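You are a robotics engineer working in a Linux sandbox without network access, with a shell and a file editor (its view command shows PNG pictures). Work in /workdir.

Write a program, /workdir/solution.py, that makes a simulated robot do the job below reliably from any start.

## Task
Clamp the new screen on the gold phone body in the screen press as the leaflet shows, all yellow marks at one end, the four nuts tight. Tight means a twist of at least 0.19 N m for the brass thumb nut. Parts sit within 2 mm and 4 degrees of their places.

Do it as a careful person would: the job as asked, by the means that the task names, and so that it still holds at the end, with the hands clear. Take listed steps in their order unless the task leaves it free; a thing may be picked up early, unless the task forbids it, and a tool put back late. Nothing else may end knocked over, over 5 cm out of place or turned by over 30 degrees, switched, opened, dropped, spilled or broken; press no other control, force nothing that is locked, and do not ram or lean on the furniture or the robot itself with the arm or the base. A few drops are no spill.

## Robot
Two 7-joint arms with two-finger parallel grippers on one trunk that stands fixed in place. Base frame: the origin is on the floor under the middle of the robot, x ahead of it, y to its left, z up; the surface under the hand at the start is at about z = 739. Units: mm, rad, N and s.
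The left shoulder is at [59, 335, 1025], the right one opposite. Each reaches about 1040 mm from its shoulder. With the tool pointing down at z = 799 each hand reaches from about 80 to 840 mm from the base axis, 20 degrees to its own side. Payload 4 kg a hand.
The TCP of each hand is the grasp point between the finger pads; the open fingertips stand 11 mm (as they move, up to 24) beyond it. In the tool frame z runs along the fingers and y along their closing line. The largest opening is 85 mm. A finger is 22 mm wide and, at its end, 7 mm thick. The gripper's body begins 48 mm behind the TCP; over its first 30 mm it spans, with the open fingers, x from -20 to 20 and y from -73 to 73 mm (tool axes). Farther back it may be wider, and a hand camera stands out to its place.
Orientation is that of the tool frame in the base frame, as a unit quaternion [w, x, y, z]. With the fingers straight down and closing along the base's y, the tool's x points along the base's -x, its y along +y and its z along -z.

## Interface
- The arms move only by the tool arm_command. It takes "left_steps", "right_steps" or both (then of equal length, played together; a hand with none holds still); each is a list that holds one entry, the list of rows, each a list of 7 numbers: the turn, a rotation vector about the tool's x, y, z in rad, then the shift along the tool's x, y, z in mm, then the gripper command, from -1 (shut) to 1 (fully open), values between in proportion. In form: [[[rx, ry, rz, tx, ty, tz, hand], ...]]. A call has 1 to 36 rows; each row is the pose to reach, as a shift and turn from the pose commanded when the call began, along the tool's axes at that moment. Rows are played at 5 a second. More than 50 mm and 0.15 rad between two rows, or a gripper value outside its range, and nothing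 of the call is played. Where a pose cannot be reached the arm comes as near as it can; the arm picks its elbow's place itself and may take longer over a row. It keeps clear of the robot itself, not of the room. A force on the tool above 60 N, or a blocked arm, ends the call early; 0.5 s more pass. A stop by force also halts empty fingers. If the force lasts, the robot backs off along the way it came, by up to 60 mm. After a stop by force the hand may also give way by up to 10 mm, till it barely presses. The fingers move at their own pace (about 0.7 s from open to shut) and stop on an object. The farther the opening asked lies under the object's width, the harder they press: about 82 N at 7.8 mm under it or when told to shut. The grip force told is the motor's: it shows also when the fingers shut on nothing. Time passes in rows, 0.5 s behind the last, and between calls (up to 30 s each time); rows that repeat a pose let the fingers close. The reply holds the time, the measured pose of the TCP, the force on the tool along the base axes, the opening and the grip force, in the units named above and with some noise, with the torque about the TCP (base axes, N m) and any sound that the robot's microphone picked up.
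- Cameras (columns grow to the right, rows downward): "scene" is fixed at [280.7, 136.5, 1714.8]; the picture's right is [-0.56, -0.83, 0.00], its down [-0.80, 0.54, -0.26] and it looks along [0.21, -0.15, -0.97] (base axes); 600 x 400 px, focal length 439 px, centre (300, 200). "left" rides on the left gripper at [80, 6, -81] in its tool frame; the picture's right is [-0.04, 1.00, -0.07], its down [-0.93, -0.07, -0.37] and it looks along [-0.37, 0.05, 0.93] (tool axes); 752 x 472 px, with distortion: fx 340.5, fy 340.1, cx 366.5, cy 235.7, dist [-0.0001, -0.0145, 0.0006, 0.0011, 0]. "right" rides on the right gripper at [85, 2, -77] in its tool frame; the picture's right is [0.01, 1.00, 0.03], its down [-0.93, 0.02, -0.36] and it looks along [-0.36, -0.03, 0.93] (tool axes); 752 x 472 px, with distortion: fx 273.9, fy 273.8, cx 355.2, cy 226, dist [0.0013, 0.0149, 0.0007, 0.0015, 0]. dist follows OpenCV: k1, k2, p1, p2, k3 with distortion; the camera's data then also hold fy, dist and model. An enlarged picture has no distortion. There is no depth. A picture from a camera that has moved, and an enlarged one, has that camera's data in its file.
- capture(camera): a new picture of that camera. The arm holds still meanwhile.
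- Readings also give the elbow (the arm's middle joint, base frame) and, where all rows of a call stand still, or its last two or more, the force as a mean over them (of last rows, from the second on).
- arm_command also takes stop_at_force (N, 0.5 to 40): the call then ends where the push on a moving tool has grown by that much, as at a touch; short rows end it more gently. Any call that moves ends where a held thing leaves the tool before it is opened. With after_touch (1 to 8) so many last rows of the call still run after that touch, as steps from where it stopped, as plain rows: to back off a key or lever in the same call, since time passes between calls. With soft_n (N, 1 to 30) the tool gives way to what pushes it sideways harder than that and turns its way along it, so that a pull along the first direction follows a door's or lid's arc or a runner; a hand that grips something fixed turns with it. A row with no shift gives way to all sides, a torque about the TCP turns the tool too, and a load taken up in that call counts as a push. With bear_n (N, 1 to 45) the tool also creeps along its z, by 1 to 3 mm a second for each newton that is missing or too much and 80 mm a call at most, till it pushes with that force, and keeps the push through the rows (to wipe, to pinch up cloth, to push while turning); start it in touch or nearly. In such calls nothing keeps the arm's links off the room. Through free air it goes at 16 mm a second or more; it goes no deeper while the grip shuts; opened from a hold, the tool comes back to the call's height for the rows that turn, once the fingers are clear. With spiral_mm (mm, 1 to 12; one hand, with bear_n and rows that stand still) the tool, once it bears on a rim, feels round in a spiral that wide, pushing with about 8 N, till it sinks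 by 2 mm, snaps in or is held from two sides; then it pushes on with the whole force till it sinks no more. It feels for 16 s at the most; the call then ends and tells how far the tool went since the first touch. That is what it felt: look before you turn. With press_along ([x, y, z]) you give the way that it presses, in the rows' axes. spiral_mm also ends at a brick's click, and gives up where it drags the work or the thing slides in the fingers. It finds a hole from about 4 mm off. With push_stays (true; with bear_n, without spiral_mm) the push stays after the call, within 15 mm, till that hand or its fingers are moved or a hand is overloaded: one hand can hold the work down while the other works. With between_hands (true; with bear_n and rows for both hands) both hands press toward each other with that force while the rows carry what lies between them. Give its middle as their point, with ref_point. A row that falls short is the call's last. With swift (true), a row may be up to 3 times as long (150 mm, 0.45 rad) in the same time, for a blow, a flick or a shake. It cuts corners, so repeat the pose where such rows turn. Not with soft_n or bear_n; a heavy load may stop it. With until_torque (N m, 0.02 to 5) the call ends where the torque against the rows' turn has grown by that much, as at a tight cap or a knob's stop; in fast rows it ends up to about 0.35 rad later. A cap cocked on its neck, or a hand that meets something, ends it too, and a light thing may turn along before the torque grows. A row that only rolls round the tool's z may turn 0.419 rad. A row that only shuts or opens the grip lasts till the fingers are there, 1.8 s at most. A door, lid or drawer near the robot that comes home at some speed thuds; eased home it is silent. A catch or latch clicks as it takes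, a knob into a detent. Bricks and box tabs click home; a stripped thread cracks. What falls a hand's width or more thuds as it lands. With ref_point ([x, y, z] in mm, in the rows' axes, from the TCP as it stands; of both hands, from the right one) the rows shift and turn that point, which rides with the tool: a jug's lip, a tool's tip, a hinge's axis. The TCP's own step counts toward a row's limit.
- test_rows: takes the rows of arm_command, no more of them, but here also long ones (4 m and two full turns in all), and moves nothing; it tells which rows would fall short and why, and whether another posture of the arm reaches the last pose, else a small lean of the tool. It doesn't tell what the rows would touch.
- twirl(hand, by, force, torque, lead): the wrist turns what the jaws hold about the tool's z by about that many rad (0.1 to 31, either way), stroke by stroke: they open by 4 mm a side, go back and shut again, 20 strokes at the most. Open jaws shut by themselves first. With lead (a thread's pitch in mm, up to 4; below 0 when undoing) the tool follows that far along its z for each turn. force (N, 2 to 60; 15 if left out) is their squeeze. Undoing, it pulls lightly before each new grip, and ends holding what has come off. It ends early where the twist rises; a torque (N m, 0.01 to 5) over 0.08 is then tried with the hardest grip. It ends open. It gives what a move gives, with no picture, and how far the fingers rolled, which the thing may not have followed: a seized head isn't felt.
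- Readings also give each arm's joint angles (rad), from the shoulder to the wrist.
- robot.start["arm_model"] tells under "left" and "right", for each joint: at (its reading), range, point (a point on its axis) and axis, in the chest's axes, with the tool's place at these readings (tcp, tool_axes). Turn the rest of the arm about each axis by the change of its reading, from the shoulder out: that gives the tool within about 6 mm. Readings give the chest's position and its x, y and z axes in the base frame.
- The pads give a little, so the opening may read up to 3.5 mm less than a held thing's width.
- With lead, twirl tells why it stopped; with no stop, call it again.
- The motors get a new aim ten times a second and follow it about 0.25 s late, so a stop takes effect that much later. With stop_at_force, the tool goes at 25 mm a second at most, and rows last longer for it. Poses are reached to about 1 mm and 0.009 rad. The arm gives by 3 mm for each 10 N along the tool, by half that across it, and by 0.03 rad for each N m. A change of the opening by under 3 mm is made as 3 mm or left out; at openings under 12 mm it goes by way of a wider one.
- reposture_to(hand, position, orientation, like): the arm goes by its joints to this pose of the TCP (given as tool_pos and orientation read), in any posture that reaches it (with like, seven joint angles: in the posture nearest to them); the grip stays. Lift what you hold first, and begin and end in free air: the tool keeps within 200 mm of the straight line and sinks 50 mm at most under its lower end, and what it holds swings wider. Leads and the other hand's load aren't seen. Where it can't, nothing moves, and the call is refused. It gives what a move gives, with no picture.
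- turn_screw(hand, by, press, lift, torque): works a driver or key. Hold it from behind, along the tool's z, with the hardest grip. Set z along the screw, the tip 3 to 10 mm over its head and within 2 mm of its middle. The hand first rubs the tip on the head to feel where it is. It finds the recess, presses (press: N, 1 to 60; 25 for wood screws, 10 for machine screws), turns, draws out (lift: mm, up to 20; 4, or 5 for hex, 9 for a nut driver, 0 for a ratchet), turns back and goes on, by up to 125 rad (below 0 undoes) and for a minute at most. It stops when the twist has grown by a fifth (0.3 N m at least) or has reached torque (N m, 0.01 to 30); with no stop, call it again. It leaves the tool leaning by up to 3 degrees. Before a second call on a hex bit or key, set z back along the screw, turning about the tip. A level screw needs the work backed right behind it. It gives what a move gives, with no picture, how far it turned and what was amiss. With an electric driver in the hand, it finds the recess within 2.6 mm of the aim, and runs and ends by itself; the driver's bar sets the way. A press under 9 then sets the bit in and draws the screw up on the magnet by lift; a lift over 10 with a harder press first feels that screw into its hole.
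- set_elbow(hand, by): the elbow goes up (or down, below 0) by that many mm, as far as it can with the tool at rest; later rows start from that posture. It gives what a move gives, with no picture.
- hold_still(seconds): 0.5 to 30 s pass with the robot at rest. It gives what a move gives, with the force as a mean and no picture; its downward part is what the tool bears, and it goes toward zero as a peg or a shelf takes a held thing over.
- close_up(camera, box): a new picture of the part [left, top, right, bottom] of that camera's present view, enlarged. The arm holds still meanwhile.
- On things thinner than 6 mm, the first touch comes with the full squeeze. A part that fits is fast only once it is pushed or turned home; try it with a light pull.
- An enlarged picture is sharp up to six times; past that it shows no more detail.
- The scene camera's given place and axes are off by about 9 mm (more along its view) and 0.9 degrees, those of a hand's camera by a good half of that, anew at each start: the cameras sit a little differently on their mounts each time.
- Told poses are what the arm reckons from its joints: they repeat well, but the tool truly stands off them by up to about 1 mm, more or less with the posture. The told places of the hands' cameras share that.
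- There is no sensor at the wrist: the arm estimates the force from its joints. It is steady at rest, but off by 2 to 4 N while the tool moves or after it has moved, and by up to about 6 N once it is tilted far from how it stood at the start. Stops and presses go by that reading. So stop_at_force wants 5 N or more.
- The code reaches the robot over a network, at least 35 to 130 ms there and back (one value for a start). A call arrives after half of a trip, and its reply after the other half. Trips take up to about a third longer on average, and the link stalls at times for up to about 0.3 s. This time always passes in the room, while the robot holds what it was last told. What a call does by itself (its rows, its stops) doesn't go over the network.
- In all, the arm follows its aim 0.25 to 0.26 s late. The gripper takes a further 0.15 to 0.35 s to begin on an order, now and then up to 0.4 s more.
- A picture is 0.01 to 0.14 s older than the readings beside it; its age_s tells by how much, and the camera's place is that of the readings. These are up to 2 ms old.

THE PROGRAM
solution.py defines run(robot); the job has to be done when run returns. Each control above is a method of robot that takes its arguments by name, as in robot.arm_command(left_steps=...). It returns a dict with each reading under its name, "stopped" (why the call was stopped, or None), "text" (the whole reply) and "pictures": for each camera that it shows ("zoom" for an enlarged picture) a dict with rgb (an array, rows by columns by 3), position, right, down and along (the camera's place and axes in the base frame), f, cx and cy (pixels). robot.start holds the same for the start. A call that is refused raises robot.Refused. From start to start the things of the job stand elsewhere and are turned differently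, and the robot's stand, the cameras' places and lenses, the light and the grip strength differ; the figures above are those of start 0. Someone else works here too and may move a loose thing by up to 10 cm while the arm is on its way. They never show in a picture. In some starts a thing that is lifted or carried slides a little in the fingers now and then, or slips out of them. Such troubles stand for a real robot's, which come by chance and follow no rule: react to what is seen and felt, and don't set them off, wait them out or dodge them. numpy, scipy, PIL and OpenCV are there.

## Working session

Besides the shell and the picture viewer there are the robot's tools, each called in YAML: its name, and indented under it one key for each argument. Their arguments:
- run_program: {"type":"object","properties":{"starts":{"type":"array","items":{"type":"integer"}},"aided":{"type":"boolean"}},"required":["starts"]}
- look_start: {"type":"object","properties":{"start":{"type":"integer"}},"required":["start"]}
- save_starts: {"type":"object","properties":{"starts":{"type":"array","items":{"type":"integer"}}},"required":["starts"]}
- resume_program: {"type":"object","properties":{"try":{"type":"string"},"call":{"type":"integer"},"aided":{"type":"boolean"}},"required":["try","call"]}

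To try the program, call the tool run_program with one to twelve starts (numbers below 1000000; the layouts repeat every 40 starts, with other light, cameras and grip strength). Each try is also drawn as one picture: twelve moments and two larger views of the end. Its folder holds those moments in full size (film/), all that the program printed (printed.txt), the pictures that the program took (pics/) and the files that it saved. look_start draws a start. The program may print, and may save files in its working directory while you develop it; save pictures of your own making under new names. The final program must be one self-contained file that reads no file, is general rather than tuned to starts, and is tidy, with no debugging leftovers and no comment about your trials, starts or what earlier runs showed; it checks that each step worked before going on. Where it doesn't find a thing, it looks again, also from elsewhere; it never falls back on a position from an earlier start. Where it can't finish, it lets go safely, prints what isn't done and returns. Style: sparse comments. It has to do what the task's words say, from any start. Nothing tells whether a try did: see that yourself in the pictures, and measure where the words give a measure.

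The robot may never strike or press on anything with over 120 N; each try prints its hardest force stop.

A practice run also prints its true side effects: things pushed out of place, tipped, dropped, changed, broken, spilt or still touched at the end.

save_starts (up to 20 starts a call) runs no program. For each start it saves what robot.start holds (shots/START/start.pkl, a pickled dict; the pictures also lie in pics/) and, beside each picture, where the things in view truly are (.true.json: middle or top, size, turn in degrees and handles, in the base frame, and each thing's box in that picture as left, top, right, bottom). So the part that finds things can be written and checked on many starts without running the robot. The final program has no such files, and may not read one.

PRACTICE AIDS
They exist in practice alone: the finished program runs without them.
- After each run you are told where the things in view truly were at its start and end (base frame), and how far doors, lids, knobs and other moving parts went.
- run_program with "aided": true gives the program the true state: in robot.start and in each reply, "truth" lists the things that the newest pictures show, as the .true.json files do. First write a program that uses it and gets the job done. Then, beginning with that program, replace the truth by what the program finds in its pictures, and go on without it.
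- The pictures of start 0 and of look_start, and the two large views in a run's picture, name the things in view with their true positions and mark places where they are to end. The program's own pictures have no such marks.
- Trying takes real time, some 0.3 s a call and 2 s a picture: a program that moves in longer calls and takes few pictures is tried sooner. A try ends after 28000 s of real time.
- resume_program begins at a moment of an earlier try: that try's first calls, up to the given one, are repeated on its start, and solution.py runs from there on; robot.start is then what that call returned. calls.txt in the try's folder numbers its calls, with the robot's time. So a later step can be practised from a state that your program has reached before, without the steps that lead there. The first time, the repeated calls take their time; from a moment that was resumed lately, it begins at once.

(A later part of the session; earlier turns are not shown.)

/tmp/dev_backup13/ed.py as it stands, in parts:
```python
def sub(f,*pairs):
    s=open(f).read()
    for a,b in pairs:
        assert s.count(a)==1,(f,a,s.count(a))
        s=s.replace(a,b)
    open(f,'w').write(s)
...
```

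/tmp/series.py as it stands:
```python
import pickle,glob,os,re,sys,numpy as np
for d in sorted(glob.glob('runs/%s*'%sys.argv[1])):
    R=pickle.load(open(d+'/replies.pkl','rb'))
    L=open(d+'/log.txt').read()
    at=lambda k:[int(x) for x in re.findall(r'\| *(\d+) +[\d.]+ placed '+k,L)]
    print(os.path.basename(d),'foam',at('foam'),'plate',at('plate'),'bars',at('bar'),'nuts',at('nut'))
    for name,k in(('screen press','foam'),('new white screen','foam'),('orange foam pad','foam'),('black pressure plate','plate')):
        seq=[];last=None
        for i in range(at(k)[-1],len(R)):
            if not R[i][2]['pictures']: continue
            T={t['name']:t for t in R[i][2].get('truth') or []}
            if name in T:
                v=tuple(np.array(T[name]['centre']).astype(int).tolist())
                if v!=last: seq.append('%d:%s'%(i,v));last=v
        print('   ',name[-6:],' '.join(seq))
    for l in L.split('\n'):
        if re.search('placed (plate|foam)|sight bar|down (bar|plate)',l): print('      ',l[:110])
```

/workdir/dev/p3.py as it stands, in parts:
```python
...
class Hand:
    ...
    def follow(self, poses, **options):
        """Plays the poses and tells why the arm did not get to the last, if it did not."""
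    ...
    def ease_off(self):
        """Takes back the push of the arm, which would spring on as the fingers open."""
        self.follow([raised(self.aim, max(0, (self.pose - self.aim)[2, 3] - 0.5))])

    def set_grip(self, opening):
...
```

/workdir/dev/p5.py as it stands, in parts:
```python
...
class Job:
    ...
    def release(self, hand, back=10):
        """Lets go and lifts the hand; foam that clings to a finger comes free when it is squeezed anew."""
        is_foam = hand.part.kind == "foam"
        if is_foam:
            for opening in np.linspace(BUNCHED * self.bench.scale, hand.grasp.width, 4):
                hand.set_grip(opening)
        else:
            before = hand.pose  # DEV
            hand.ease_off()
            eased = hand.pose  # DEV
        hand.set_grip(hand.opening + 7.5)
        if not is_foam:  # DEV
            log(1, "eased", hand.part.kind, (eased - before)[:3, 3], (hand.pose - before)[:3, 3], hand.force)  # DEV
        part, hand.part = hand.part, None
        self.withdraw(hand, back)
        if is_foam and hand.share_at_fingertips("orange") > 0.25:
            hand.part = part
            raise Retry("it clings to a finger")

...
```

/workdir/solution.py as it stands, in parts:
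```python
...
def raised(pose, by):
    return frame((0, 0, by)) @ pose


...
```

run_program:
  starts: [808,802,821,818,839,830]
  aided: true

```text
start 808: the program ran to its end; ended at 968 s after 431 calls; force stops 0; side effects: none; picture: runs/064_start808/film.png
truly, at the start (base frame, mm): green mould end middle [765.0, -5.0, 752.0], turned 177.0 degrees; blue clamp bar middle [697.0, 227.0, 752.0], turned -92.0 degrees; green mould end middle [769.0, -103.0, 752.0], turned 171.0 degrees; blue clamp bar middle [681.0, -346.0, 752.0], turned -92.0 degrees; gold phone body middle [635.0, 125.0, 752.0], turned -83.0 degrees; new white screen middle [746.0, 119.0, 750.0], turned 92.0 degrees; orange foam pad middle [644.0, -243.0, 748.0], turned -92.0 degrees; black pressure plate middle [733.0, -245.0, 752.0], turned -92.0 degrees; brass thumb nut middle [674.0, 287.0, 747.0], turned 135.0 degrees; brass thumb nut middle [719.0, 273.0, 747.0], turned 168.0 degrees; brass thumb nut middle [630.0, -388.0, 747.0], turned 9.0 degrees; brass thumb nut middle [719.0, -416.0, 747.0], turned 163.0 degrees; screen press middle [674.0, -59.0, 768.0], turned -92.0 degrees; grey job board middle [704.0, -60.0, 742.0], turned -92.0 degrees; blue contact plate middle [611.0, -521.0, 751.0], turned -95.0 degrees
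truly, at the end (base frame, mm): green mould end middle [676.0, 0.0, 765.0], turned 89.0 degrees; blue clamp bar middle [673.0, -89.0, 785.0], turned -91.0 degrees; green mould end middle [672.0, -116.0, 765.0], turned -92.0 degrees; blue clamp bar middle [675.0, -28.0, 785.0], turned -92.0 degrees; gold phone body middle [674.0, -58.0, 762.0], turned -92.0 degrees; new white screen middle [675.0, -57.0, 767.0], turned -92.0 degrees; orange foam pad middle [674.0, -57.0, 771.0], turned -91.0 degrees; black pressure plate middle [674.0, -58.0, 777.0], turned -91.0 degrees; brass thumb nut middle [629.0, -26.0, 796.0], turned 75.0 degrees; brass thumb nut middle [721.0, -29.0, 796.0], turned 99.0 degrees; brass thumb nut middle [719.0, -90.0, 796.0], turned 98.0 degrees; brass thumb nut middle [627.0, -87.0, 796.0], turned -162.0 degrees; blue contact plate middle [611.0, -521.0, 751.0], turned -95.0 degrees; green radio board middle [692.0, -528.0, 751.0], turned -95.0 degrees; test fixture middle [621.0, -660.0, 761.0], turned -95.0 degrees; beige job board middle [646.0, -662.0, 743.0], turned -95.0 degrees
Trying the nut again: it is not where it was
 431  967.7 end: real 1777 cpu 23 retries 1

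start 802: the program ran to its end; ended at 985 s after 450 calls; force stops 0; side effects: none; picture: runs/064_start802/film.png
truly, at the start (base frame, mm): green mould end middle [770.0, -58.0, 765.0], turned 173.0 degrees; blue clamp bar middle [706.0, 173.0, 764.0], turned 81.0 degrees; green mould end middle [758.0, -163.0, 765.0], turned 173.0 degrees; blue clamp bar middle [655.0, -375.0, 764.0], turned 90.0 degrees; gold phone body middle [657.0, 89.0, 764.0], turned 82.0 degrees; new white screen middle [743.0, 74.0, 761.0], turned 80.0 degrees; orange foam pad middle [614.0, -271.0, 759.0], turned -97.0 degrees; black pressure plate middle [702.0, -282.0, 764.0], turned 83.0 degrees; brass thumb nut middle [688.0, 230.0, 760.0], turned -20.0 degrees; brass thumb nut middle [744.0, 211.0, 760.0], turned -29.0 degrees; brass thumb nut middle [605.0, -415.0, 760.0], turned 159.0 degrees; brass thumb nut middle [679.0, -440.0, 760.0], turned -175.0 degrees; screen press middle [659.0, -98.0, 782.0], turned -97.0 degrees; grey job board middle [688.0, -102.0, 753.0], turned -97.0 degrees; blue contact plate middle [577.0, -562.0, 762.0], turned -104.0 degrees
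truly, at the end (base frame, mm): green mould end middle [651.0, -163.0, 779.0], turned -97.0 degrees; blue clamp bar middle [655.0, -132.0, 801.0], turned 84.0 degrees; green mould end middle [666.0, -35.0, 779.0], turned 83.0 degrees; blue clamp bar middle [662.0, -65.0, 801.0], turned 83.0 degrees; gold phone body middle [659.0, -98.0, 776.0], turned -97.0 degrees; new white screen middle [659.0, -98.0, 782.0], turned -97.0 degrees; black pressure plate middle [659.0, -98.0, 793.0], turned 83.0 degrees; brass thumb nut middle [612.0, -60.0, 813.0], turned -16.0 degrees; brass thumb nut middle [713.0, -71.0, 813.0], turned -6.0 degrees; brass thumb nut middle [705.0, -138.0, 813.0], turned -102.0 degrees; brass thumb nut middle [604.0, -127.0, 813.0], turned -78.0 degrees; blue contact plate middle [577.0, -562.0, 762.0], turned -104.0 degrees; test fixture middle [563.0, -692.0, 771.0], turned -104.0 degrees; green radio board middle [651.0, -581.0, 762.0], turned -104.0 degrees; beige job board middle [586.0, -698.0, 754.0], turned -104.0 degrees; white boot stick middle [501.0, -809.0, 773.0], turned -104.0 degrees
Trying the bar again: it is not where it was
 450  985.1 end: real 1746 cpu 74 retries 1

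start 821: the program ran to its end; ended at 753 s after 366 calls; force stops 0; side effects: none; picture: runs/064_start821/film.png
truly, at the start (base frame, mm): green mould end middle [661.0, 127.0, 754.0], turned 1.0 degrees; blue clamp bar middle [556.0, 335.0, 753.0], turned 95.0 degrees; green mould end middle [671.0, 29.0, 754.0], turned 10.0 degrees; blue clamp bar middle [613.0, -206.0, 753.0], turned 82.0 degrees; gold phone body middle [641.0, -101.0, 753.0], turned -84.0 degrees; new white screen middle [612.0, 248.0, 750.0], turned -74.0 degrees; orange foam pad middle [557.0, -108.0, 748.0], turned -85.0 degrees; black pressure plate middle [527.0, 237.0, 753.0], turned -85.0 degrees; brass thumb nut middle [524.0, 375.0, 749.0], turned -9.0 degrees; brass thumb nut middle [600.0, 382.0, 749.0], turned -96.0 degrees; brass thumb nut middle [577.0, -239.0, 749.0], turned 73.0 degrees; brass thumb nut middle [653.0, -258.0, 749.0], turned 54.0 degrees; green radio board middle [585.0, -413.0, 751.0], turned -69.0 degrees; blue contact plate middle [513.0, -440.0, 751.0], turned -69.0 degrees; screen press middle [566.0, 67.0, 772.0], turned -85.0 degrees; grey job board middle [593.0, 69.0, 742.0], turned -85.0 degrees
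truly, at the end (base frame, mm): green mould end middle [560.0, 132.0, 768.0], turned 95.0 degrees; blue clamp bar middle [562.0, 101.0, 791.0], turned 95.0 degrees; green mould end middle [571.0, 2.0, 768.0], turned -85.0 degrees; blue clamp bar middle [569.0, 32.0, 791.0], turned 95.0 degrees; gold phone body middle [565.0, 66.0, 766.0], turned -85.0 degrees; new white screen middle [566.0, 67.0, 771.0], turned -85.0 degrees; orange foam pad middle [567.0, 67.0, 775.0], turned -85.0 degrees; black pressure plate middle [566.0, 67.0, 782.0], turned -85.0 degrees; brass thumb nut middle [511.0, 96.0, 803.0], turned 16.0 degrees; brass thumb nut middle [613.0, 105.0, 803.0], turned -46.0 degrees; brass thumb nut middle [517.0, 28.0, 803.0], turned 139.0 degrees; brass thumb nut middle [620.0, 37.0, 803.0], turned -171.0 degrees; blue contact plate middle [513.0, -440.0, 751.0], turned -69.0 degrees; green radio board middle [585.0, -413.0, 751.0], turned -69.0 degrees; test fixture middle [578.0, -555.0, 761.0], turned -69.0 degrees; beige job board middle [600.0, -547.0, 743.0], turned -69.0 degrees
 366  753.1 end: real 1470 cpu 21 retries 0

start 818: the program ran to its end; ended at 995 s after 449 calls; force stops 0; side effects: none; picture: runs/064_start818/film.png
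truly, at the start (base frame, mm): green mould end middle [744.0, 162.0, 761.0], turned 176.0 degrees; blue clamp bar middle [646.0, 367.0, 761.0], turned 99.0 degrees; green mould end middle [752.0, 50.0, 761.0], turned -174.0 degrees; blue clamp bar middle [685.0, -175.0, 761.0], turned 101.0 degrees; gold phone body middle [621.0, 265.0, 760.0], turned 98.0 degrees; new white screen middle [693.0, 269.0, 758.0], turned 99.0 degrees; orange foam pad middle [626.0, -85.0, 758.0], turned -87.0 degrees; black pressure plate middle [725.0, -71.0, 761.0], turned -80.0 degrees; brass thumb nut middle [603.0, 422.0, 756.0], turned 168.0 degrees; brass thumb nut middle [663.0, 421.0, 756.0], turned -133.0 degrees; brass thumb nut middle [633.0, -223.0, 756.0], turned 68.0 degrees; brass thumb nut middle [699.0, -211.0, 756.0], turned 106.0 degrees; blue contact plate middle [602.0, -433.0, 759.0], turned -72.0 degrees; screen press middle [641.0, 90.0, 777.0], turned -87.0 degrees; green radio board middle [675.0, -410.0, 759.0], turned -72.0 degrees; grey job board middle [671.0, 92.0, 750.0], turned -87.0 degrees
truly, at the end (base frame, mm): green mould end middle [636.0, 150.0, 773.0], turned 92.0 degrees; blue clamp bar middle [637.0, 121.0, 795.0], turned 92.0 degrees; green mould end middle [640.0, 30.0, 773.0], turned -88.0 degrees; blue clamp bar middle [640.0, 58.0, 795.0], turned 92.0 degrees; gold phone body middle [638.0, 91.0, 771.0], turned -88.0 degrees; new white screen middle [639.0, 90.0, 776.0], turned -88.0 degrees; orange foam pad middle [638.0, 89.0, 780.0], turned -88.0 degrees; black pressure plate middle [638.0, 90.0, 787.0], turned -88.0 degrees; brass thumb nut middle [685.0, 123.0, 805.0], turned -21.0 degrees; brass thumb nut middle [687.0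, 60.0, 805.0], turned 32.0 degrees; brass thumb nut middle [593.0, 57.0, 805.0], turned 2.0 degrees; brass thumb nut middle [591.0, 120.0, 805.0], turned -4.0 degrees; blue contact plate middle [602.0, -433.0, 759.0], turned -72.0 degrees; green radio board middle [675.0, -410.0, 759.0], turned -72.0 degrees
Trying the nut again: the fingers did not get hold
 449  994.9 end: real 1660 cpu 24 retries 1

start 839: the program ran to its end; ended at 874 s after 412 calls; force stops 0; side effects: none; picture: runs/064_start839/film.png
truly, at the start (base frame, mm): green mould end middle [643.0, 19.0, 762.0], turned -6.0 degrees; blue clamp bar middle [541.0, 226.0, 761.0], turned 90.0 degrees; green mould end middle [618.0, -88.0, 762.0], turned 1.0 degrees; blue clamp bar middle [531.0, -304.0, 761.0], turned 92.0 degrees; gold phone body middle [501.0, 132.0, 761.0], turned 90.0 degrees; new white screen middle [594.0, 130.0, 759.0], turned -93.0 degrees; orange foam pad middle [500.0, -212.0, 758.0], turned -90.0 degrees; black pressure plate middle [596.0, -210.0, 761.0], turned 90.0 degrees; brass thumb nut middle [525.0, 264.0, 757.0], turned 162.0 degrees; brass thumb nut middle [568.0, 283.0, 757.0], turned 134.0 degrees; brass thumb nut middle [494.0, -350.0, 757.0], turned -134.0 degrees; brass thumb nut middle [567.0, -345.0, 757.0], turned 1.0 degrees; screen press middle [525.0, -40.0, 779.0], turned -90.0 degrees; grey job board middle [555.0, -40.0, 751.0], turned -90.0 degrees; leaflet middle [825.0, -137.0, 877.0], turned -78.0 degrees; green radio board middle [537.0, -537.0, 759.0], turned -83.0 degrees
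truly, at the end (base frame, mm): green mould end middle [526.0, 21.0, 775.0], turned 88.0 degrees; blue clamp bar middle [524.0, -74.0, 797.0], turned 88.0 degrees; green mould end middle [522.0, -103.0, 775.0], turned -91.0 degrees; blue clamp bar middle [525.0, -9.0, 797.0], turned 88.0 degrees; gold phone body middle [524.0, -41.0, 773.0], turned -92.0 degrees; new white screen middle [524.0, -42.0, 778.0], turned -92.0 degrees; orange foam pad middle [523.0, -42.0, 782.0], turned -92.0 degrees; black pressure plate middle [524.0, -41.0, 789.0], turned 88.0 degrees; brass thumb nut middle [572.0, -75.0, 808.0], turned -23.0 degrees; brass thumb nut middle [574.0, -10.0, 808.0], turned -43.0 degrees; brass thumb nut middle [475.0, -72.0, 808.0], turned 161.0 degrees; brass thumb nut middle [477.0, -7.0, 808.0], turned -92.0 degrees; blue contact plate middle [464.0, -546.0, 759.0], turned -83.0 degrees; green radio board middle [537.0, -537.0, 759.0], turned -83.0 degrees; test fixture middle [498.0, -668.0, 768.0], turned -83.0 degrees; beige job board middle [521.0, -665.0, 752.0], turned -83.0 degrees
Trying the nut again: the fingers did not get hold
 412  874.1 end: real 1791 cpu 23 retries 1

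start 830: the program ran to its end; ended at 792 s after 376 calls; force stops 0; side effects: none; picture: runs/064_start830/film.png
truly, at the start (base frame, mm): green mould end middle [634.0, 64.0, 752.0], turned 12.0 degrees; blue clamp bar middle [538.0, 274.0, 752.0], turned -89.0 degrees; green mould end middle [642.0, -36.0, 752.0], turned 11.0 degrees; blue clamp bar middle [549.0, -267.0, 752.0], turned -89.0 degrees; gold phone body middle [502.0, 177.0, 752.0], turned 100.0 degrees; new white screen middle [583.0, 178.0, 749.0], turned 101.0 degrees; orange foam pad middle [509.0, -172.0, 749.0], turned -89.0 degrees; black pressure plate middle [608.0, -169.0, 752.0], turned -93.0 degrees; brass thumb nut middle [519.0, 310.0, 747.0], turned -1.0 degrees; brass thumb nut middle [570.0, 340.0, 747.0], turned 117.0 degrees; brass thumb nut middle [514.0, -305.0, 747.0], turned 31.0 degrees; brass thumb nut middle [572.0, -317.0, 747.0], turned 10.0 degrees; green radio board middle [507.0, -444.0, 750.0], turned -77.0 degrees; screen press middle [529.0, 3.0, 769.0], turned -89.0 degrees; blue contact plate middle [431.0, -462.0, 750.0], turned -77.0 degrees; grey job board middle [558.0, 4.0, 741.0], turned -89.0 degrees
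truly, at the end (base frame, mm): green mould end middle [529.0, 67.0, 766.0], turned 90.0 degrees; blue clamp bar middle [528.0, -28.0, 788.0], turned -90.0 degrees; green mould end middle [529.0, -59.0, 766.0], turned -90.0 degrees; blue clamp bar middle [529.0, 37.0, 788.0], turned -91.0 degrees; gold phone body middle [529.0, 4.0, 763.0], turned -91.0 degrees; new white screen middle [529.0, 4.0, 769.0], turned -91.0 degrees; black pressure plate middle [529.0, 3.0, 779.0], turned -90.0 degrees; brass thumb nut middle [578.0, -29.0, 799.0], turned -87.0 degrees; brass thumb nut middle [479.0, 37.0, 799.0], turned 24.0 degrees; brass thumb nut middle [479.0, -29.0, 799.0], turned 65.0 degrees; brass thumb nut middle [578.0, 37.0, 799.0], turned -75.0 degrees; blue contact plate middle [431.0, -462.0, 750.0], turned -77.0 degrees; green radio board middle [507.0, -444.0, 750.0], turned -77.0 degrees; test fixture middle [481.0, -586.0, 759.0], turned -77.0 degrees; beige job board middle [505.0, -580.0, 742.0], turned -77.0 degrees
Trying the nut again: the fingers did not get hold
 376  791.8 end: real 1455 cpu 27 retries 1
```

```bash
cd /workdir; grep -h "eased" runs/064_*/log.txt | sed 's/.*eased//' | sort | cut -c1-120; python /tmp/series.py 064 | grep -v "|" | cut -c1-240; grep -B6 -A3 "RETRY nut the fingers" runs/064_*/log.txt | cut -c1-230
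```

```text
 bar [ 0.1 -0.1  0. ] [ 0.1 -0.3 -0.8] [0.2 0.  1.3]
 bar [-0.1  0.2  0. ] [-0.6  0.6 -1.9] [ 0.5 -2.9  0.4]
 bar [-0.2  0.1  0. ] [-1.  -0.7 -1.6] [-1.1  1.1  0.6]
 bar [-0.3 -0.4 -0.1] [-0.4 -0.7 -2. ] [ 2.9 -0.9  0.7]
 bar [-0.4 -0.3  0. ] [-0.3 -0.5 -2. ] [0.5 1.1 0.8]
 bar [-0.5  0.5  0.3] [-0.9  0.5  0.3] [-0.4  1.8 -0.6]
 bar [-0.8 -0.4  0.2] [-0.7 -0.4  0.1] [0.1 1.  1.8]
 bar [-0.9  0.2 -0.1] [-1.   0.2  0.2] [1.8 0.1 1.8]
 bar [-1.   0.5  0.3] [-1.   0.5 -1.1] [ 0.8 -0.5  1.4]
 bar [0.  0.1 0.1] [ 0.   0.1 -1.6] [ 1.7 -3.5  0.7]
 bar [0. 0. 0.] [ 0.2 -0.2 -1.2] [ 0.7  0.6 -1. ]
 bar [0. 0. 0.] [-0.5  0.2 -1.8] [0.4 0.2 1.5]
 body [ 0.1 -0.1  0. ] [-0.2 -0.9 -1.5] [ 0.3  0.8 -2.2]
 body [-0.3  0.5  0. ] [-0.6  0.6 -2. ] [ 0.2 -0.6  1.7]
 body [-0.3  0.7 -0.1] [-0.4  1.  -0.8] [-0.1 -0.5  0.3]
 body [-0.4  0.5  0. ] [-0.8  1.2 -1.1] [ 0.8  0.3 -0.3]
 body [-0.7  0.4 -0.1] [-0.9  0.9 -1.6] [ 0.7 -0.8  0.8]
 body [-0.9  0.7  0.1] [-0.9  0.8  0. ] [0.3 0.3 1.8]
 mould [-0.1  0.   0. ] [-0.2  0.1 -0.2] [ 0.4  0.1 -0.3]
 mould [-0.1  0.3  0. ] [ 0.   0.5 -1.2] [ 0.3 -0.9  0.9]
 mould [-0.3  0.1  0. ] [-0.6  0.3 -0.5] [-0.8  0.1  0.4]
 mould [-0.3  0.4  0. ] [-0.5  0.2 -1.1] [-1.2  0.5  0.5]
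 mould [-0.4  0.5  0.2] [-0.6  0.4 -0.8] [ 1.  -0.3  0.5]
 mould [-0.5  0.1  0. ] [-1.   0.1 -0.1] [ 1.2 -1.1  0.9]
 mould [-0.6  0.4 -0.3] [-0.9  0.6 -1.2] [-0.4 -0.1  1.2]
 mould [-0.7 -0.1  0. ] [-0.7  0.   0. ] [-0.5  0.1  1. ]
 mould [0.  0.  0.1] [-0.2 -0.4 -0.9] [-0.2 -1.3  1.8]
 mould [0. 0. 0.] [-0.3 -0.2 -0.8] [ 2.1 -0.6  0. ]
 mould [0. 0. 0.] [-0.5  0.3 -0.5] [0.3 0.3 1.5]
 mould [0. 0. 0.] [-1.   0.4 -1.4] [-0.6 -0.9  0.4]
 plate [-0.1  0.   0.1] [-0.2  0.   0. ] [ 0.9 -1.3  1. ]
 plate [-0.4  0.2  0.1] [-0.1  0.   0.2] [-1.3 -1.3 -0.6]
 plate [-0.5 -0.5  0.1] [-0.8 -0.6  0.4] [1.4 0.2 0.6]
 plate [-0.8 -0.7  0.1] [-0.8 -0.7  0.1] [-0.4  1.4  0.9]
 plate [0. 0. 0.] [0. 0. 0.] [ 2.1 -1.2  1. ]
 plate [0.2 0.1 0.2] [-0.2 -0.2 -0.5] [ 1.2 -1.9  1.2]
 screen [ 0.  -0.1  0.1] [-0.3  0.5 -0.9] [-0.8  0.3  2. ]
 screen [ 0.1 -0.1  0. ] [-0.2  0.  -1.6] [ 1.3 -1.   0.9]
 screen [-0.2  0.8  0.1] [-1.3  0.5 -0.9] [0.9 0.  0.8]
 screen [-0.5  0.2  0. ] [-0.6  0.4 -2.1] [1.1 0.8 0.4]
 screen [-0.5  0.2  0.2] [-1.5  0.5 -2.4] [ 0.1 -0.1  0.5]
 screen [-0.5  0.2 -0.3] [-0.7  0.6 -1.3] [-1.5 -0.3 -0.1]
 screen [0. 0. 0.] [ 0.1  0.  -0.9] [ 0.   1.1 -1.4]
 screen [0. 0. 0.] [-0.1 -0.1 -1.3] [-0.3  0.6  1.2]
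064_start802 foam [151] plate [166] bars [189, 190, 206] nuts [254, 315, 394, 449]
     press 151:(659, -98, 782) 315:(659, -99, 782)
    screen 151:(659, -98, 782)
    am pad 151:(659, -98, 786) 254:(659, -99, 786) 394:(658, -99, 786)
     plate 166:(659, -98, 793)
064_start808 foam [142] plate [157] bars [172, 188] nuts [239, 286, 366, 430]
     press 142:(674, -59, 768) 286:(674, -58, 768)
    screen 142:(675, -59, 767) 157:(675, -58, 767) 366:(675, -57, 767)
    am pad 142:(674, -58, 771) 366:(674, -57, 771)
     plate 157:(674, -59, 777) 239:(674, -58, 777)
064_start818 foam [151] plate [166] bars [182, 198] nuts [250, 314, 374, 448]
     press 151:(641, 90, 777) 314:(640, 90, 777) 448:(639, 90, 777)
    screen 151:(641, 90, 776) 314:(640, 90, 776) 448:(639, 90, 776)
    am pad 151:(641, 89, 780) 166:(642, 90, 780) 250:(641, 90, 780) 314:(640, 89, 780) 448:(638, 89, 780)
     plate 166:(641, 90, 787) 250:(640, 90, 787) 448:(638, 90, 787)
064_start821 foam [123] plate [139] bars [154, 170] nuts [217, 261, 312, 365]
     press 123:(566, 67, 772) 312:(565, 67, 772)
    screen 123:(565, 67, 771) 139:(566, 66, 771) 170:(566, 67, 771)
    am pad 123:(566, 66, 775) 139:(567, 66, 775) 170:(567, 67, 775)
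     plate 139:(567, 66, 782) 170:(567, 67, 782) 312:(566, 67, 782)
064_start830 foam [123] plate [138] bars [153, 169] nuts [217, 266, 325, 375]
     press 123:(529, 3, 769) 266:(528, 3, 769) 325:(529, 4, 769)
    screen 123:(529, 4, 769) 138:(528, 3, 769) 153:(529, 4, 769) 217:(528, 4, 769) 325:(529, 4, 769)
    am pad 123:(530, 3, 773) 138:(529, 3, 773) 266:(528, 3, 773) 325:(529, 3, 773) 375:(528, 4, 773)
     plate 138:(529, 2, 779) 153:(529, 3, 779)
064_start839 foam [124] plate [139] bars [154, 170] nuts [224, 276, 348, 411]
     press 124:(526, -40, 779) 224:(525, -40, 779) 276:(524, -41, 779) 348:(525, -41, 779)
    screen 124:(526, -40, 778) 139:(526, -41, 778) 224:(525, -41, 778) 276:(524, -42, 778) 348:(525, -42, 778) 411:(524, -42, 778)
    am pad 124:(525, -41, 782) 224:(524, -42, 782) 276:(523, -42, 782) 348:(524, -42, 782) 411:(523, -42, 782)
     plate 139:(525, -40, 789) 224:(525, -41, 789) 276:(524, -41, 789) 348:(525, -41, 789) 411:(524, -41, 789)
runs/064_start818/log.txt-2| 376  809.0   move right 11 err [-0.47 -0.69 -1.04] [0.11 0.03 0.41] F [ 0.3 -0.9  0.9] open 35.5 T -0.05 roll 120/123 
runs/064_start818/log.txt-1| 377  809.0 locate nut (302.4 56.3 2.1 y1.9 s0.1) 0.95 c1.00 [-0.01  0.04 -0.07] [ 0.01 -0.11  0.  ] T[ 0.  -0.5  0.7] yaw 106.0/-87 tilt 0
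runs/064_start818/log.txt-2| 378  812.9   move right 16 err [-0.9   0.07 -0.69] [0.1  0.07 0.1 ] F [-0.4 -2.5  2.5] open 35.5 T 0.16 roll 119/121 
runs/064_start818/log.txt-2| 379  814.2   move right 1 err [-0.33 -0.05  0.12] [0.07 0.05 0.07] F [-0.2 -2.3  2.4] open 18.7 T 0.17 roll 119/121 
runs/064_start818/log.txt-1| 379  814.2 gripped nut 24.5 18.7 [-0.2 -2.3  2.4] [-0.6  -0.03 -0.09]
runs/064_start818/log.txt-2| 380  815.4   move right 1 err [-0.13 -0.13  0.08] [0.05 0.03 0.05] F [-0.2 -2.3  2.4] open 34.8 T 0.17 roll 119/121 
runs/064_start818/log.txt:0| 380  815.4 RETRY nut the fingers did not get hold
runs/064_start818/log.txt-2| 381  817.0   move right 5 err [-0.55  0.12  0.17] [0.03 0.02 0.04] F [ 0.7 -1.4 -1.5] open 34.8 T -0.05 roll 120/123 
runs/064_start818/log.txt-2| 382  820.6   move right 15 err [-0.46  0.15  0.08] [ 0.02  0.1  -0.13] F [ 1.  -1.7  0.6] open 85.2 T 0.07 roll 38/34 
runs/064_start818/log.txt-2| 384  823.0   move right 8 err [-0.18 -0.5  -0.88] [ 0.17 -0.19  0.07] F [-0.2 -0.7  0.8] open 85.2 T -0.02 roll 64/62 
--
runs/064_start830/log.txt-2| 267  520.9   move right 16 err [-1.47 -0.29  0.9 ] [0.15 0.4  0.35] F [ 1.8  0.6 -0.2] open 36.3 T -0.03 roll 198/214 
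runs/064_start830/log.txt-1| 268  520.9 locate nut (321.1 40.1 1.4 y-2.2 s0.0) 0.95 c1.00 [-0.28 -0.25  1.1 ] [-0.05  0.07 -0.01] T[-0.1  0.   0.7] yaw 10.0/-92 tilt 0
runs/064_start830/log.txt-2| 269  524.7   move right 16 err [-1.44 -0.46  0.78] [0.1  0.01 0.24] F [-0.2  0.2  0.5] open 36.3 T 0.05 roll 196/213 
runs/064_start830/log.txt-2| 270  525.8   move right 1 err [-1.01 -0.42  0.55] [0.07 0.01 0.17] F [-0.2  0.3  0.5] open 20.4 T 0.05 roll 196/213 
runs/064_start830/log.txt-1| 270  525.8 gripped nut 25.7 20.4 [-0.2  0.3  0.5] [-1.44 -0.56  0.78]
runs/064_start830/log.txt-2| 271  527.0   move right 1 err [-0.71 -0.3   0.38] [0.05 0.   0.12] F [-0.2  0.3  0.5] open 36.3 T 0.04 roll 196/213 
runs/064_start830/log.txt:0| 271  527.0 RETRY nut the fingers did not get hold
runs/064_start830/log.txt-2| 272  528.7   move right 6 err [ 0.01 -0.37  0.12] [0.04 0.   0.08] F [ 1.   1.2 -0.4] open 36.3 T -0.03 roll 198/213 
runs/064_start830/log.txt-2| 273  532.9   move right 18 err [ 0.05  0.37 -0.17] [0.13 0.19 0.17] F [ 0.5 -0.3  1.8] open 84.9 T -0.09 roll 299/325 
runs/064_start830/log.txt-2| 275  535.3   move right 9 err [0.11 0.35 0.2 ] [ 0.08  0.09 -0.14] F [1.3 0.2 0.4] open 84.9 T 0.07 roll 261/286 
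--
runs/064_start839/log.txt-2| 350  728.2   move right 9 err [0.71 0.8  0.04] [-0.11  0.02 -0.1 ] F [-2.4  1.  -0.9] open 36.4 T -0.11 roll 219/241 
runs/064_start839/log.txt-1| 351  728.2 locate nut (303.5 50.1 0.1 y-0.6 s0.1) 0.94 c1.00 [1.18 1.05 0.4 ] [-0.03  0.01  0.  ] T[-0.5 -0.2 -0.7] yaw 1.0/-92 tilt 0
runs/064_start839/log.txt-2| 352  732.1   move right 16 err [-0.11  1.02  0.86] [ 0.01 -0.02 -0.1 ] F [-1.2  1.6  0.9] open 36.4 T -0.01 roll 216/241 
runs/064_start839/log.txt-2| 353  733.2   move right 1 err [0.83 0.51 0.5 ] [ 0.2  -0.13 -0.07] F [-0.3  2.1  0.6] open 20.4 T -0.07 roll 215/240 
runs/064_start839/log.txt-1| 353  733.2 gripped nut 25.4 20.4 [-0.3  2.1  0.6] [0.79 0.82 0.76]
runs/064_start839/log.txt-2| 354  734.4   move right 1 err [0.58 0.36 0.35] [ 0.14 -0.09 -0.05] F [-0.3  2.2  0.6] open 36.4 T -0.07 roll 215/240 
runs/064_start839/log.txt:0| 354  734.4 RETRY nut the fingers did not get hold
runs/064_start839/log.txt-2| 355  736.1   move right 6 err [-0.17  0.08 -0.03] [ 0.16  0.03 -0.03] F [ 0.4  1.2 -0.6] open 36.4 T 0.13 roll 218/241 
runs/064_start839/log.txt-2| 356  739.7   move right 15 err [-0.35 -0.01 -0.58] [ 0.18  0.03 -0.15] F [-0.3  2.  -2.1] open 85.1 T 0.13 roll 296/324 
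runs/064_start839/log.txt-2| 358  742.1   move right 9 err [ 0.03  0.5  -0.08] [ 0.23  0.24 -0.24] F [-0.8  0.9  0.8] open 85.1 T -0.14 roll 258/285 
```

```bash
cd /workdir && for s in 818 830 839; do grep -A40 "RETRY nut the fingers" runs/064_start$s/log.txt | grep -E "inspect|found" | head -1 | cut -c1-200; done
python - <<'E'
import sys; sys.path.insert(0,'dev')
from ed import sub
sub('dev/p3.py',('''        """Takes back the push of the arm, which would spring on as the fingers open."""
        self.follow([raised(self.aim, max(0, (self.pose - self.aim)[2, 3] - 0.5))])
''','''        """Takes back the arm's push, which would drive the opening fingers onto what lies below."""
        self.follow([raised(self.aim, (self.pose - self.aim)[2, 3] + 0.8)])
'''))
sub('dev/p5.py',('''        else:
            before''','''        elif hand.part.kind == "bar":
            before'''),('''        if not is_foam:  # DEV''','''        if hand.part.kind == "bar":  # DEV'''))
E
cat dev/quick.py; python build.py dev/quick.py; grep -n -A22 "def release" solution.py
```

```text
_S["quick"]=True
1836 lines
1628:    def release(self, hand, back=10):
1629-        """Lets go and lifts the hand; foam that clings to a finger comes free when it is squeezed anew."""
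1630-        is_foam = hand.part.kind == "foam"
1631-        if is_foam:
1632-            for opening in np.linspace(BUNCHED * self.bench.scale, hand.grasp.width, 4):
1633-                hand.set_grip(opening)
1634-        elif hand.part.kind == "bar":
1635-            before = hand.pose  # DEV
1636-            hand.ease_off()
1637-            eased = hand.pose  # DEV
1638-        hand.set_grip(hand.opening + 7.5)
1639-        if hand.part.kind == "bar":  # DEV
1640-            log(1, "eased", hand.part.kind, (eased - before)[:3, 3], (hand.pose - before)[:3, 3], hand.force)  # DEV
1641-        part, hand.part = hand.part, None
1642-        self.withdraw(hand, back)
1643-        if is_foam and hand.share_at_fingertips("orange") > 0.25:
1644-            hand.part = part
1645-            raise Retry("it clings to a finger")
1646-
1647-    def withdraw(self, hand, back=10):
1648-        if self.bench.lifted(hand.aim)[2, 3] > hand.aim[2, 3] + 4:
1649-            steps = [hand.aim @ frame((0, 0, -way)) for way in np.linspace(0, back, 1 + back // 8)[1:]]
1650-            hand.follow([*steps, *hand.route(steps[-1], self.bench.lifted(steps[-1]))])
```

```bash
cd /workdir && for s in 818 830 839; do sed -n '/RETRY nut the fingers/,$p' runs/064_start$s/log.txt | grep -E " inspect | found " | head -2 | cut -c1-200; done
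```

```text
1| 387  826.6 inspect nut (302.4 56.3 2.1 y1.9 s0.1) 3 0.97 (283.9 110.4 1.5 y-44.0 s0.5) T[-0.1 -0.4 -0.1] yaw 105.0/-133 tilt 0
1| 278  538.7 inspect nut (321.1 40.1 1.4 y-2.2 s0.0) 3 0.76 (304.0 -15.8 0.9 y-15.7 s0.8) T[-0.2 -0.4  0.2] yaw 11.0/-105 tilt 0
1| 361  745.5 inspect nut (303.5 50.1 0.1 y-0.6 s0.1) 3 0.93 (291.1 109.6 0.2 y-119.2 s1.2) T[ 0.5 -1.3 -0.5] yaw 5.0/149 tilt 0
```

run_program:
  starts: [848,842,861,858,879,870]
  aided: true

```text
start 848: the program ran to its end; ended at 959 s after 509 calls; force stops 0; side effects: none; picture: runs/065_start848/film.png
truly, at the start (base frame, mm): green mould end middle [765.0, -5.0, 752.0], turned 177.0 degrees; blue clamp bar middle [697.0, 227.0, 752.0], turned -92.0 degrees; green mould end middle [769.0, -103.0, 752.0], turned 171.0 degrees; blue clamp bar middle [681.0, -346.0, 752.0], turned -92.0 degrees; gold phone body middle [635.0, 125.0, 752.0], turned -83.0 degrees; new white screen middle [746.0, 119.0, 750.0], turned 92.0 degrees; orange foam pad middle [644.0, -243.0, 748.0], turned -92.0 degrees; black pressure plate middle [733.0, -245.0, 752.0], turned -92.0 degrees; brass thumb nut middle [674.0, 287.0, 747.0], turned 135.0 degrees; brass thumb nut middle [719.0, 273.0, 747.0], turned 168.0 degrees; brass thumb nut middle [630.0, -388.0, 747.0], turned 9.0 degrees; brass thumb nut middle [719.0, -416.0, 747.0], turned 163.0 degrees; blue contact plate middle [611.0, -521.0, 751.0], turned -95.0 degrees; green radio board middle [692.0, -528.0, 751.0], turned -95.0 degrees; screen press middle [674.0, -59.0, 768.0], turned -92.0 degrees; grey job board middle [704.0, -60.0, 742.0], turned -92.0 degrees
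truly, at the end (base frame, mm): green mould end middle [676.0, -1.0, 765.0], turned 88.0 degrees; blue clamp bar middle [674.0, -89.0, 785.0], turned -92.0 degrees; green mould end middle [673.0, -117.0, 765.0], turned -92.0 degrees; blue clamp bar middle [676.0, -29.0, 785.0], turned -92.0 degrees; gold phone body middle [675.0, -59.0, 762.0], turned -92.0 degrees; new white screen middle [675.0, -60.0, 767.0], turned -92.0 degrees; orange foam pad middle [674.0, -58.0, 771.0], turned -92.0 degrees; black pressure plate middle [675.0, -59.0, 777.0], turned -92.0 degrees; brass thumb nut middle [629.0, -27.0, 798.0], turned -119.0 degrees; brass thumb nut middle [721.0, -30.0, 798.0], turned 150.0 degrees; brass thumb nut middle [719.0, -91.0, 797.0], turned 82.0 degrees; brass thumb nut middle [627.0, -88.0, 797.0], turned -135.0 degrees; blue contact plate middle [611.0, -521.0, 751.0], turned -95.0 degrees; green radio board middle [692.0, -528.0, 751.0], turned -95.0 degrees; test fixture middle [621.0, -660.0, 761.0], turned -95.0 degrees; beige job board middle [646.0, -662.0, 743.0], turned -95.0 degrees
Trying the nut again: it does not sit in its place
Trying the nut again: it does not sit in its place
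Trying the nut again: it slipped out of the fingers
Trying the nut again: it slipped out of the fingers
Trying the nut again: it does not sit in its place
Trying the nut again: it does not sit in its place
Trying the nut again: it slipped out of the fingers
Trying the nut again: it does not sit in its place
Trying the nut again: it does not sit in its place
Trying the nut again: it does not sit in its place
Trying the nut again: it does not sit in its place
Trying the nut again: the thread did not take it
Trying the nut again: it does not sit in its place
 509  958.8 end: real 1057 cpu 60 retries 13

start 842: the program ran to its end; ended at 765 s after 390 calls; force stops 0; side effects: none; picture: runs/065_start842/film.png
truly, at the start (base frame, mm): green mould end middle [770.0, -58.0, 765.0], turned 173.0 degrees; blue clamp bar middle [706.0, 173.0, 764.0], turned 81.0 degrees; green mould end middle [758.0, -163.0, 765.0], turned 173.0 degrees; blue clamp bar middle [655.0, -375.0, 764.0], turned 90.0 degrees; gold phone body middle [657.0, 89.0, 764.0], turned 82.0 degrees; new white screen middle [743.0, 74.0, 761.0], turned 80.0 degrees; orange foam pad middle [614.0, -271.0, 759.0], turned -97.0 degrees; black pressure plate middle [702.0, -282.0, 764.0], turned 83.0 degrees; brass thumb nut middle [688.0, 230.0, 760.0], turned -20.0 degrees; brass thumb nut middle [744.0, 211.0, 760.0], turned -29.0 degrees; brass thumb nut middle [605.0, -415.0, 760.0], turned 159.0 degrees; brass thumb nut middle [679.0, -440.0, 760.0], turned -175.0 degrees; screen press middle [659.0, -98.0, 782.0], turned -97.0 degrees; blue contact plate middle [577.0, -562.0, 762.0], turned -104.0 degrees; grey job board middle [688.0, -102.0, 753.0], turned -97.0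 degrees; green radio board middle [651.0, -581.0, 762.0], turned -104.0 degrees
truly, at the end (base frame, mm): green mould end middle [651.0, -162.0, 779.0], turned -97.0 degrees; blue clamp bar middle [654.0, -131.0, 801.0], turned 83.0 degrees; green mould end middle [666.0, -34.0, 779.0], turned 83.0 degrees; blue clamp bar middle [663.0, -64.0, 801.0], turned 83.0 degrees; gold phone body middle [659.0, -99.0, 776.0], turned -97.0 degrees; new white screen middle [658.0, -97.0, 782.0], turned -97.0 degrees; orange foam pad middle [658.0, -97.0, 786.0], turned -96.0 degrees; black pressure plate middle [659.0, -99.0, 793.0], turned 83.0 degrees; brass thumb nut middle [613.0, -58.0, 816.0], turned -72.0 degrees; brass thumb nut middle [713.0, -71.0, 817.0], turned 155.0 degrees; brass thumb nut middle [705.0, -138.0, 815.0], turned -166.0 degrees; brass thumb nut middle [604.0, -125.0, 815.0], turned -146.0 degrees; blue contact plate middle [577.0, -562.0, 762.0], turned -104.0 degrees; test fixture middle [563.0, -692.0, 771.0], turned -104.0 degrees; green radio board middle [651.0, -581.0, 762.0], turned -104.0 degrees; beige job board middle [586.0, -698.0, 754.0], turned -104.0 degrees
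Trying the plate again: it slipped out of the fingers
Trying the nut again: it does not sit in its place
Trying the nut again: it does not sit in its place
Trying the nut again: it does not sit in its place
Trying the nut again: it does not sit in its place
Trying the nut again: it does not sit in its place
Trying the nut again: it does not sit in its place
 390  765.1 end: real 926 cpu 70 retries 7

start 861: the program ran to its end; ended at 700 s after 373 calls; force stops 0; side effects: none; picture: runs/065_start861/film.png
truly, at the start (base frame, mm): green mould end middle [661.0, 127.0, 754.0], turned 1.0 degrees; blue clamp bar middle [556.0, 335.0, 753.0], turned 95.0 degrees; green mould end middle [671.0, 29.0, 754.0], turned 10.0 degrees; blue clamp bar middle [613.0, -206.0, 753.0], turned 82.0 degrees; gold phone body middle [641.0, -101.0, 753.0], turned -84.0 degrees; new white screen middle [612.0, 248.0, 750.0], turned -74.0 degrees; orange foam pad middle [557.0, -108.0, 748.0], turned -85.0 degrees; black pressure plate middle [527.0, 237.0, 753.0], turned -85.0 degrees; brass thumb nut middle [524.0, 375.0, 749.0], turned -9.0 degrees; brass thumb nut middle [600.0, 382.0, 749.0], turned -96.0 degrees; brass thumb nut middle [577.0, -239.0, 749.0], turned 73.0 degrees; brass thumb nut middle [653.0, -258.0, 749.0], turned 54.0 degrees; screen press middle [566.0, 67.0, 772.0], turned -85.0 degrees; grey job board middle [593.0, 69.0, 742.0], turned -85.0 degrees; green radio board middle [585.0, -413.0, 751.0], turned -69.0 degrees; blue contact plate middle [513.0, -440.0, 751.0], turned -69.0 degrees
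truly, at the end (base frame, mm): green mould end middle [560.0, 132.0, 768.0], turned 94.0 degrees; blue clamp bar middle [563.0, 101.0, 791.0], turned 95.0 degrees; green mould end middle [571.0, 2.0, 768.0], turned -85.0 degrees; blue clamp bar middle [568.0, 32.0, 791.0], turned 95.0 degrees; gold phone body middle [565.0, 67.0, 766.0], turned -85.0 degrees; new white screen middle [565.0, 66.0, 771.0], turned -85.0 degrees; orange foam pad middle [566.0, 67.0, 775.0], turned -85.0 degrees; black pressure plate middle [566.0, 66.0, 782.0], turned -85.0 degrees; brass thumb nut middle [518.0, 28.0, 805.0], turned 119.0 degrees; brass thumb nut middle [614.0, 105.0, 806.0], turned 54.0 degrees; brass thumb nut middle [620.0, 37.0, 806.0], turned 128.0 degrees; brass thumb nut middle [512.0, 96.0, 806.0], turned 43.0 degrees; blue contact plate middle [513.0, -440.0, 751.0], turned -69.0 degrees; green radio board middle [585.0, -413.0, 751.0], turned -69.0 degrees; test fixture middle [578.0, -555.0, 761.0], turned -69.0 degrees; beige job board middle [600.0, -547.0, 743.0], turned -69.0 degrees
Trying the nut again: it is not where it was
Trying the nut again: it does not sit in its place
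Trying the nut again: it does not sit in its place
Trying the nut again: it does not sit in its place
Trying the nut again: it does not sit in its place
 373  700.4 end: real 899 cpu 53 retries 5

start 858: the program ran to its end; ended at 862 s after 457 calls; force stops 0; side effects: none; picture: runs/065_start858/film.png
truly, at the start (base frame, mm): green mould end middle [744.0, 162.0, 761.0], turned 176.0 degrees; blue clamp bar middle [646.0, 367.0, 761.0], turned 99.0 degrees; green mould end middle [752.0, 50.0, 761.0], turned -174.0 degrees; blue clamp bar middle [685.0, -175.0, 761.0], turned 101.0 degrees; gold phone body middle [621.0, 265.0, 760.0], turned 98.0 degrees; new white screen middle [693.0, 269.0, 758.0], turned 99.0 degrees; orange foam pad middle [626.0, -85.0, 758.0], turned -87.0 degrees; black pressure plate middle [725.0, -71.0, 761.0], turned -80.0 degrees; brass thumb nut middle [603.0, 422.0, 756.0], turned 168.0 degrees; brass thumb nut middle [663.0, 421.0, 756.0], turned -133.0 degrees; brass thumb nut middle [633.0, -223.0, 756.0], turned 68.0 degrees; brass thumb nut middle [699.0, -211.0, 756.0], turned 106.0 degrees; blue contact plate middle [602.0, -433.0, 759.0], turned -72.0 degrees; screen press middle [641.0, 90.0, 777.0], turned -87.0 degrees; green radio board middle [675.0, -410.0, 759.0], turned -72.0 degrees; grey job board middle [671.0, 92.0, 750.0], turned -87.0 degrees
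truly, at the end (base frame, mm): green mould end middle [638.0, 149.0, 773.0], turned 93.0 degrees; blue clamp bar middle [639.0, 121.0, 795.0], turned 92.0 degrees; green mould end middle [643.0, 30.0, 773.0], turned -88.0 degrees; blue clamp bar middle [643.0, 58.0, 795.0], turned 92.0 degrees; gold phone body middle [641.0, 89.0, 771.0], turned -87.0 degrees; new white screen middle [641.0, 90.0, 776.0], turned -88.0 degrees; orange foam pad middle [641.0, 90.0, 780.0], turned -88.0 degrees; black pressure plate middle [641.0, 90.0, 787.0], turned -87.0 degrees; brass thumb nut middle [686.0, 123.0, 808.0], turned -68.0 degrees; brass thumb nut middle [689.0, 60.0, 808.0], turned -112.0 degrees; brass thumb nut middle [595.0, 56.0, 808.0], turned 172.0 degrees; brass thumb nut middle [592.0, 119.0, 808.0], turned 122.0 degrees; blue contact plate middle [602.0, -433.0, 759.0], turned -72.0 degrees; green radio board middle [675.0, -410.0, 759.0], turned -72.0 degrees
Trying the nut again: it does not sit in its place
Trying the nut again: it does not sit in its place
Trying the nut again: it does not sit in its place
Trying the nut again: it does not sit in its place
Trying the nut again: it does not sit in its place
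Trying the nut again: it does not sit in its place
Trying the nut again: it does not sit in its place
Trying the nut again: it does not sit in its place
Trying the nut again: it does not sit in its place
Trying the nut again: it does not sit in its place
Trying the nut again: it does not sit in its place
Trying the nut again: it does not sit in its place
 457  862.3 end: real 1027 cpu 41 retries 12

start 879: the program ran to its end; ended at 929 s after 493 calls; force stops 0; side effects: none; picture: runs/065_start879/film.png
truly, at the start (base frame, mm): green mould end middle [643.0, 19.0, 762.0], turned -6.0 degrees; blue clamp bar middle [541.0, 226.0, 761.0], turned 90.0 degrees; green mould end middle [618.0, -88.0, 762.0], turned 1.0 degrees; blue clamp bar middle [531.0, -304.0, 761.0], turned 92.0 degrees; gold phone body middle [501.0, 132.0, 761.0], turned 90.0 degrees; new white screen middle [594.0, 130.0, 759.0], turned -93.0 degrees; orange foam pad middle [500.0, -212.0, 758.0], turned -90.0 degrees; black pressure plate middle [596.0, -210.0, 761.0], turned 90.0 degrees; brass thumb nut middle [525.0, 264.0, 757.0], turned 162.0 degrees; brass thumb nut middle [568.0, 283.0, 757.0], turned 134.0 degrees; brass thumb nut middle [494.0, -350.0, 757.0], turned -134.0 degrees; brass thumb nut middle [567.0, -345.0, 757.0], turned 1.0 degrees; screen press middle [525.0, -40.0, 779.0], turned -90.0 degrees; grey job board middle [555.0, -40.0, 751.0], turned -90.0 degrees
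truly, at the end (base frame, mm): green mould end middle [525.0, -102.0, 775.0], turned -90.0 degrees; blue clamp bar middle [525.0, -72.0, 797.0], turned 90.0 degrees; green mould end middle [526.0, 22.0, 775.0], turned 90.0 degrees; blue clamp bar middle [525.0, -8.0, 797.0], turned 90.0 degrees; gold phone body middle [526.0, -41.0, 773.0], turned -90.0 degrees; new white screen middle [525.0, -41.0, 778.0], turned -90.0 degrees; orange foam pad middle [525.0, -41.0, 782.0], turned -89.0 degrees; black pressure plate middle [525.0, -41.0, 789.0], turned 90.0 degrees; brass thumb nut middle [574.0, -72.0, 810.0], turned -113.0 degrees; brass thumb nut middle [574.0, -7.0, 811.0], turned 165.0 degrees; brass thumb nut middle [477.0, -72.0, 810.0], turned -15.0 degrees; brass thumb nut middle [477.0, -7.0, 812.0], turned 82.0 degrees; blue contact plate middle [464.0, -546.0, 759.0], turned -83.0 degrees; green radio board middle [537.0, -537.0, 759.0], turned -83.0 degrees; test fixture middle [498.0, -668.0, 768.0], turned -83.0 degrees; beige job board middle [521.0, -665.0, 752.0], turned -83.0 degrees
Trying the nut again: it does not sit in its place
Trying the nut again: it does not sit in its place
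Trying the nut again: it does not sit in its place
Trying the nut again: it does not sit in its place
Trying the nut again: it does not sit in its place
Trying the nut again: it does not sit in its place
Trying the nut again: it does not sit in its place
Trying the nut again: it does not sit in its place
Trying the nut again: it does not sit in its place
Trying the nut again: it does not sit in its place
Trying the nut again: it does not sit in its place
Trying the nut again: it does not sit in its place
Trying the nut again: it does not sit in its place
Trying the nut again: it does not sit in its place
 493  928.5 end: real 1243 cpu 67 retries 14

start 870: the program ran to its end; ended at 695 s after 380 calls; force stops 0; side effects: none; picture: runs/065_start870/film.png
truly, at the start (base frame, mm): green mould end middle [634.0, 64.0, 752.0], turned 12.0 degrees; blue clamp bar middle [538.0, 274.0, 752.0], turned -89.0 degrees; green mould end middle [642.0, -36.0, 752.0], turned 11.0 degrees; blue clamp bar middle [549.0, -267.0, 752.0], turned -89.0 degrees; gold phone body middle [502.0, 177.0, 752.0], turned 100.0 degrees; new white screen middle [583.0, 178.0, 749.0], turned 101.0 degrees; orange foam pad middle [509.0, -172.0, 749.0], turned -89.0 degrees; black pressure plate middle [608.0, -169.0, 752.0], turned -93.0 degrees; brass thumb nut middle [519.0, 310.0, 747.0], turned -1.0 degrees; brass thumb nut middle [570.0, 340.0, 747.0], turned 117.0 degrees; brass thumb nut middle [514.0, -305.0, 747.0], turned 31.0 degrees; brass thumb nut middle [572.0, -317.0, 747.0], turned 10.0 degrees; screen press middle [529.0, 3.0, 769.0], turned -89.0 degrees; grey job board middle [558.0, 4.0, 741.0], turned -89.0 degrees; green radio board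 middle [507.0, -444.0, 750.0], turned -77.0 degrees; blue contact plate middle [431.0, -462.0, 750.0], turned -77.0 degrees
truly, at the end (base frame, mm): green mould end middle [528.0, 66.0, 766.0], turned 91.0 degrees; blue clamp bar middle [530.0, -29.0, 788.0], turned -89.0 degrees; green mould end middle [531.0, -60.0, 766.0], turned -89.0 degrees; blue clamp bar middle [529.0, 36.0, 788.0], turned -89.0 degrees; gold phone body middle [529.0, 3.0, 763.0], turned -89.0 degrees; new white screen middle [530.0, 4.0, 769.0], turned -89.0 degrees; orange foam pad middle [530.0, 3.0, 773.0], turned -89.0 degrees; black pressure plate middle [530.0, 3.0, 779.0], turned -89.0 degrees; brass thumb nut middle [580.0, -29.0, 801.0], turned -57.0 degrees; brass thumb nut middle [480.0, 35.0, 802.0], turned -10.0 degrees; brass thumb nut middle [481.0, -30.0, 801.0], turned 100.0 degrees; brass thumb nut middle [579.0, 37.0, 802.0], turned 12.0 degrees; blue contact plate middle [431.0, -462.0, 750.0], turned -77.0 degrees; green radio board middle [507.0, -444.0, 750.0], turned -77.0 degrees; test fixture middle [481.0, -586.0, 759.0], turned -77.0 degrees; beige job board middle [505.0, -580.0, 742.0], turned -77.0 degrees
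Trying the nut again: it does not sit in its place
Trying the nut again: it does not sit in its place
Trying the nut again: it does not sit in its place
Trying the nut again: it does not sit in its place
Trying the nut again: it does not sit in its place
Trying the nut again: the thread did not take it
Trying the nut again: it does not sit in its place
 380  695.0 end: real 875 cpu 38 retries 7
```

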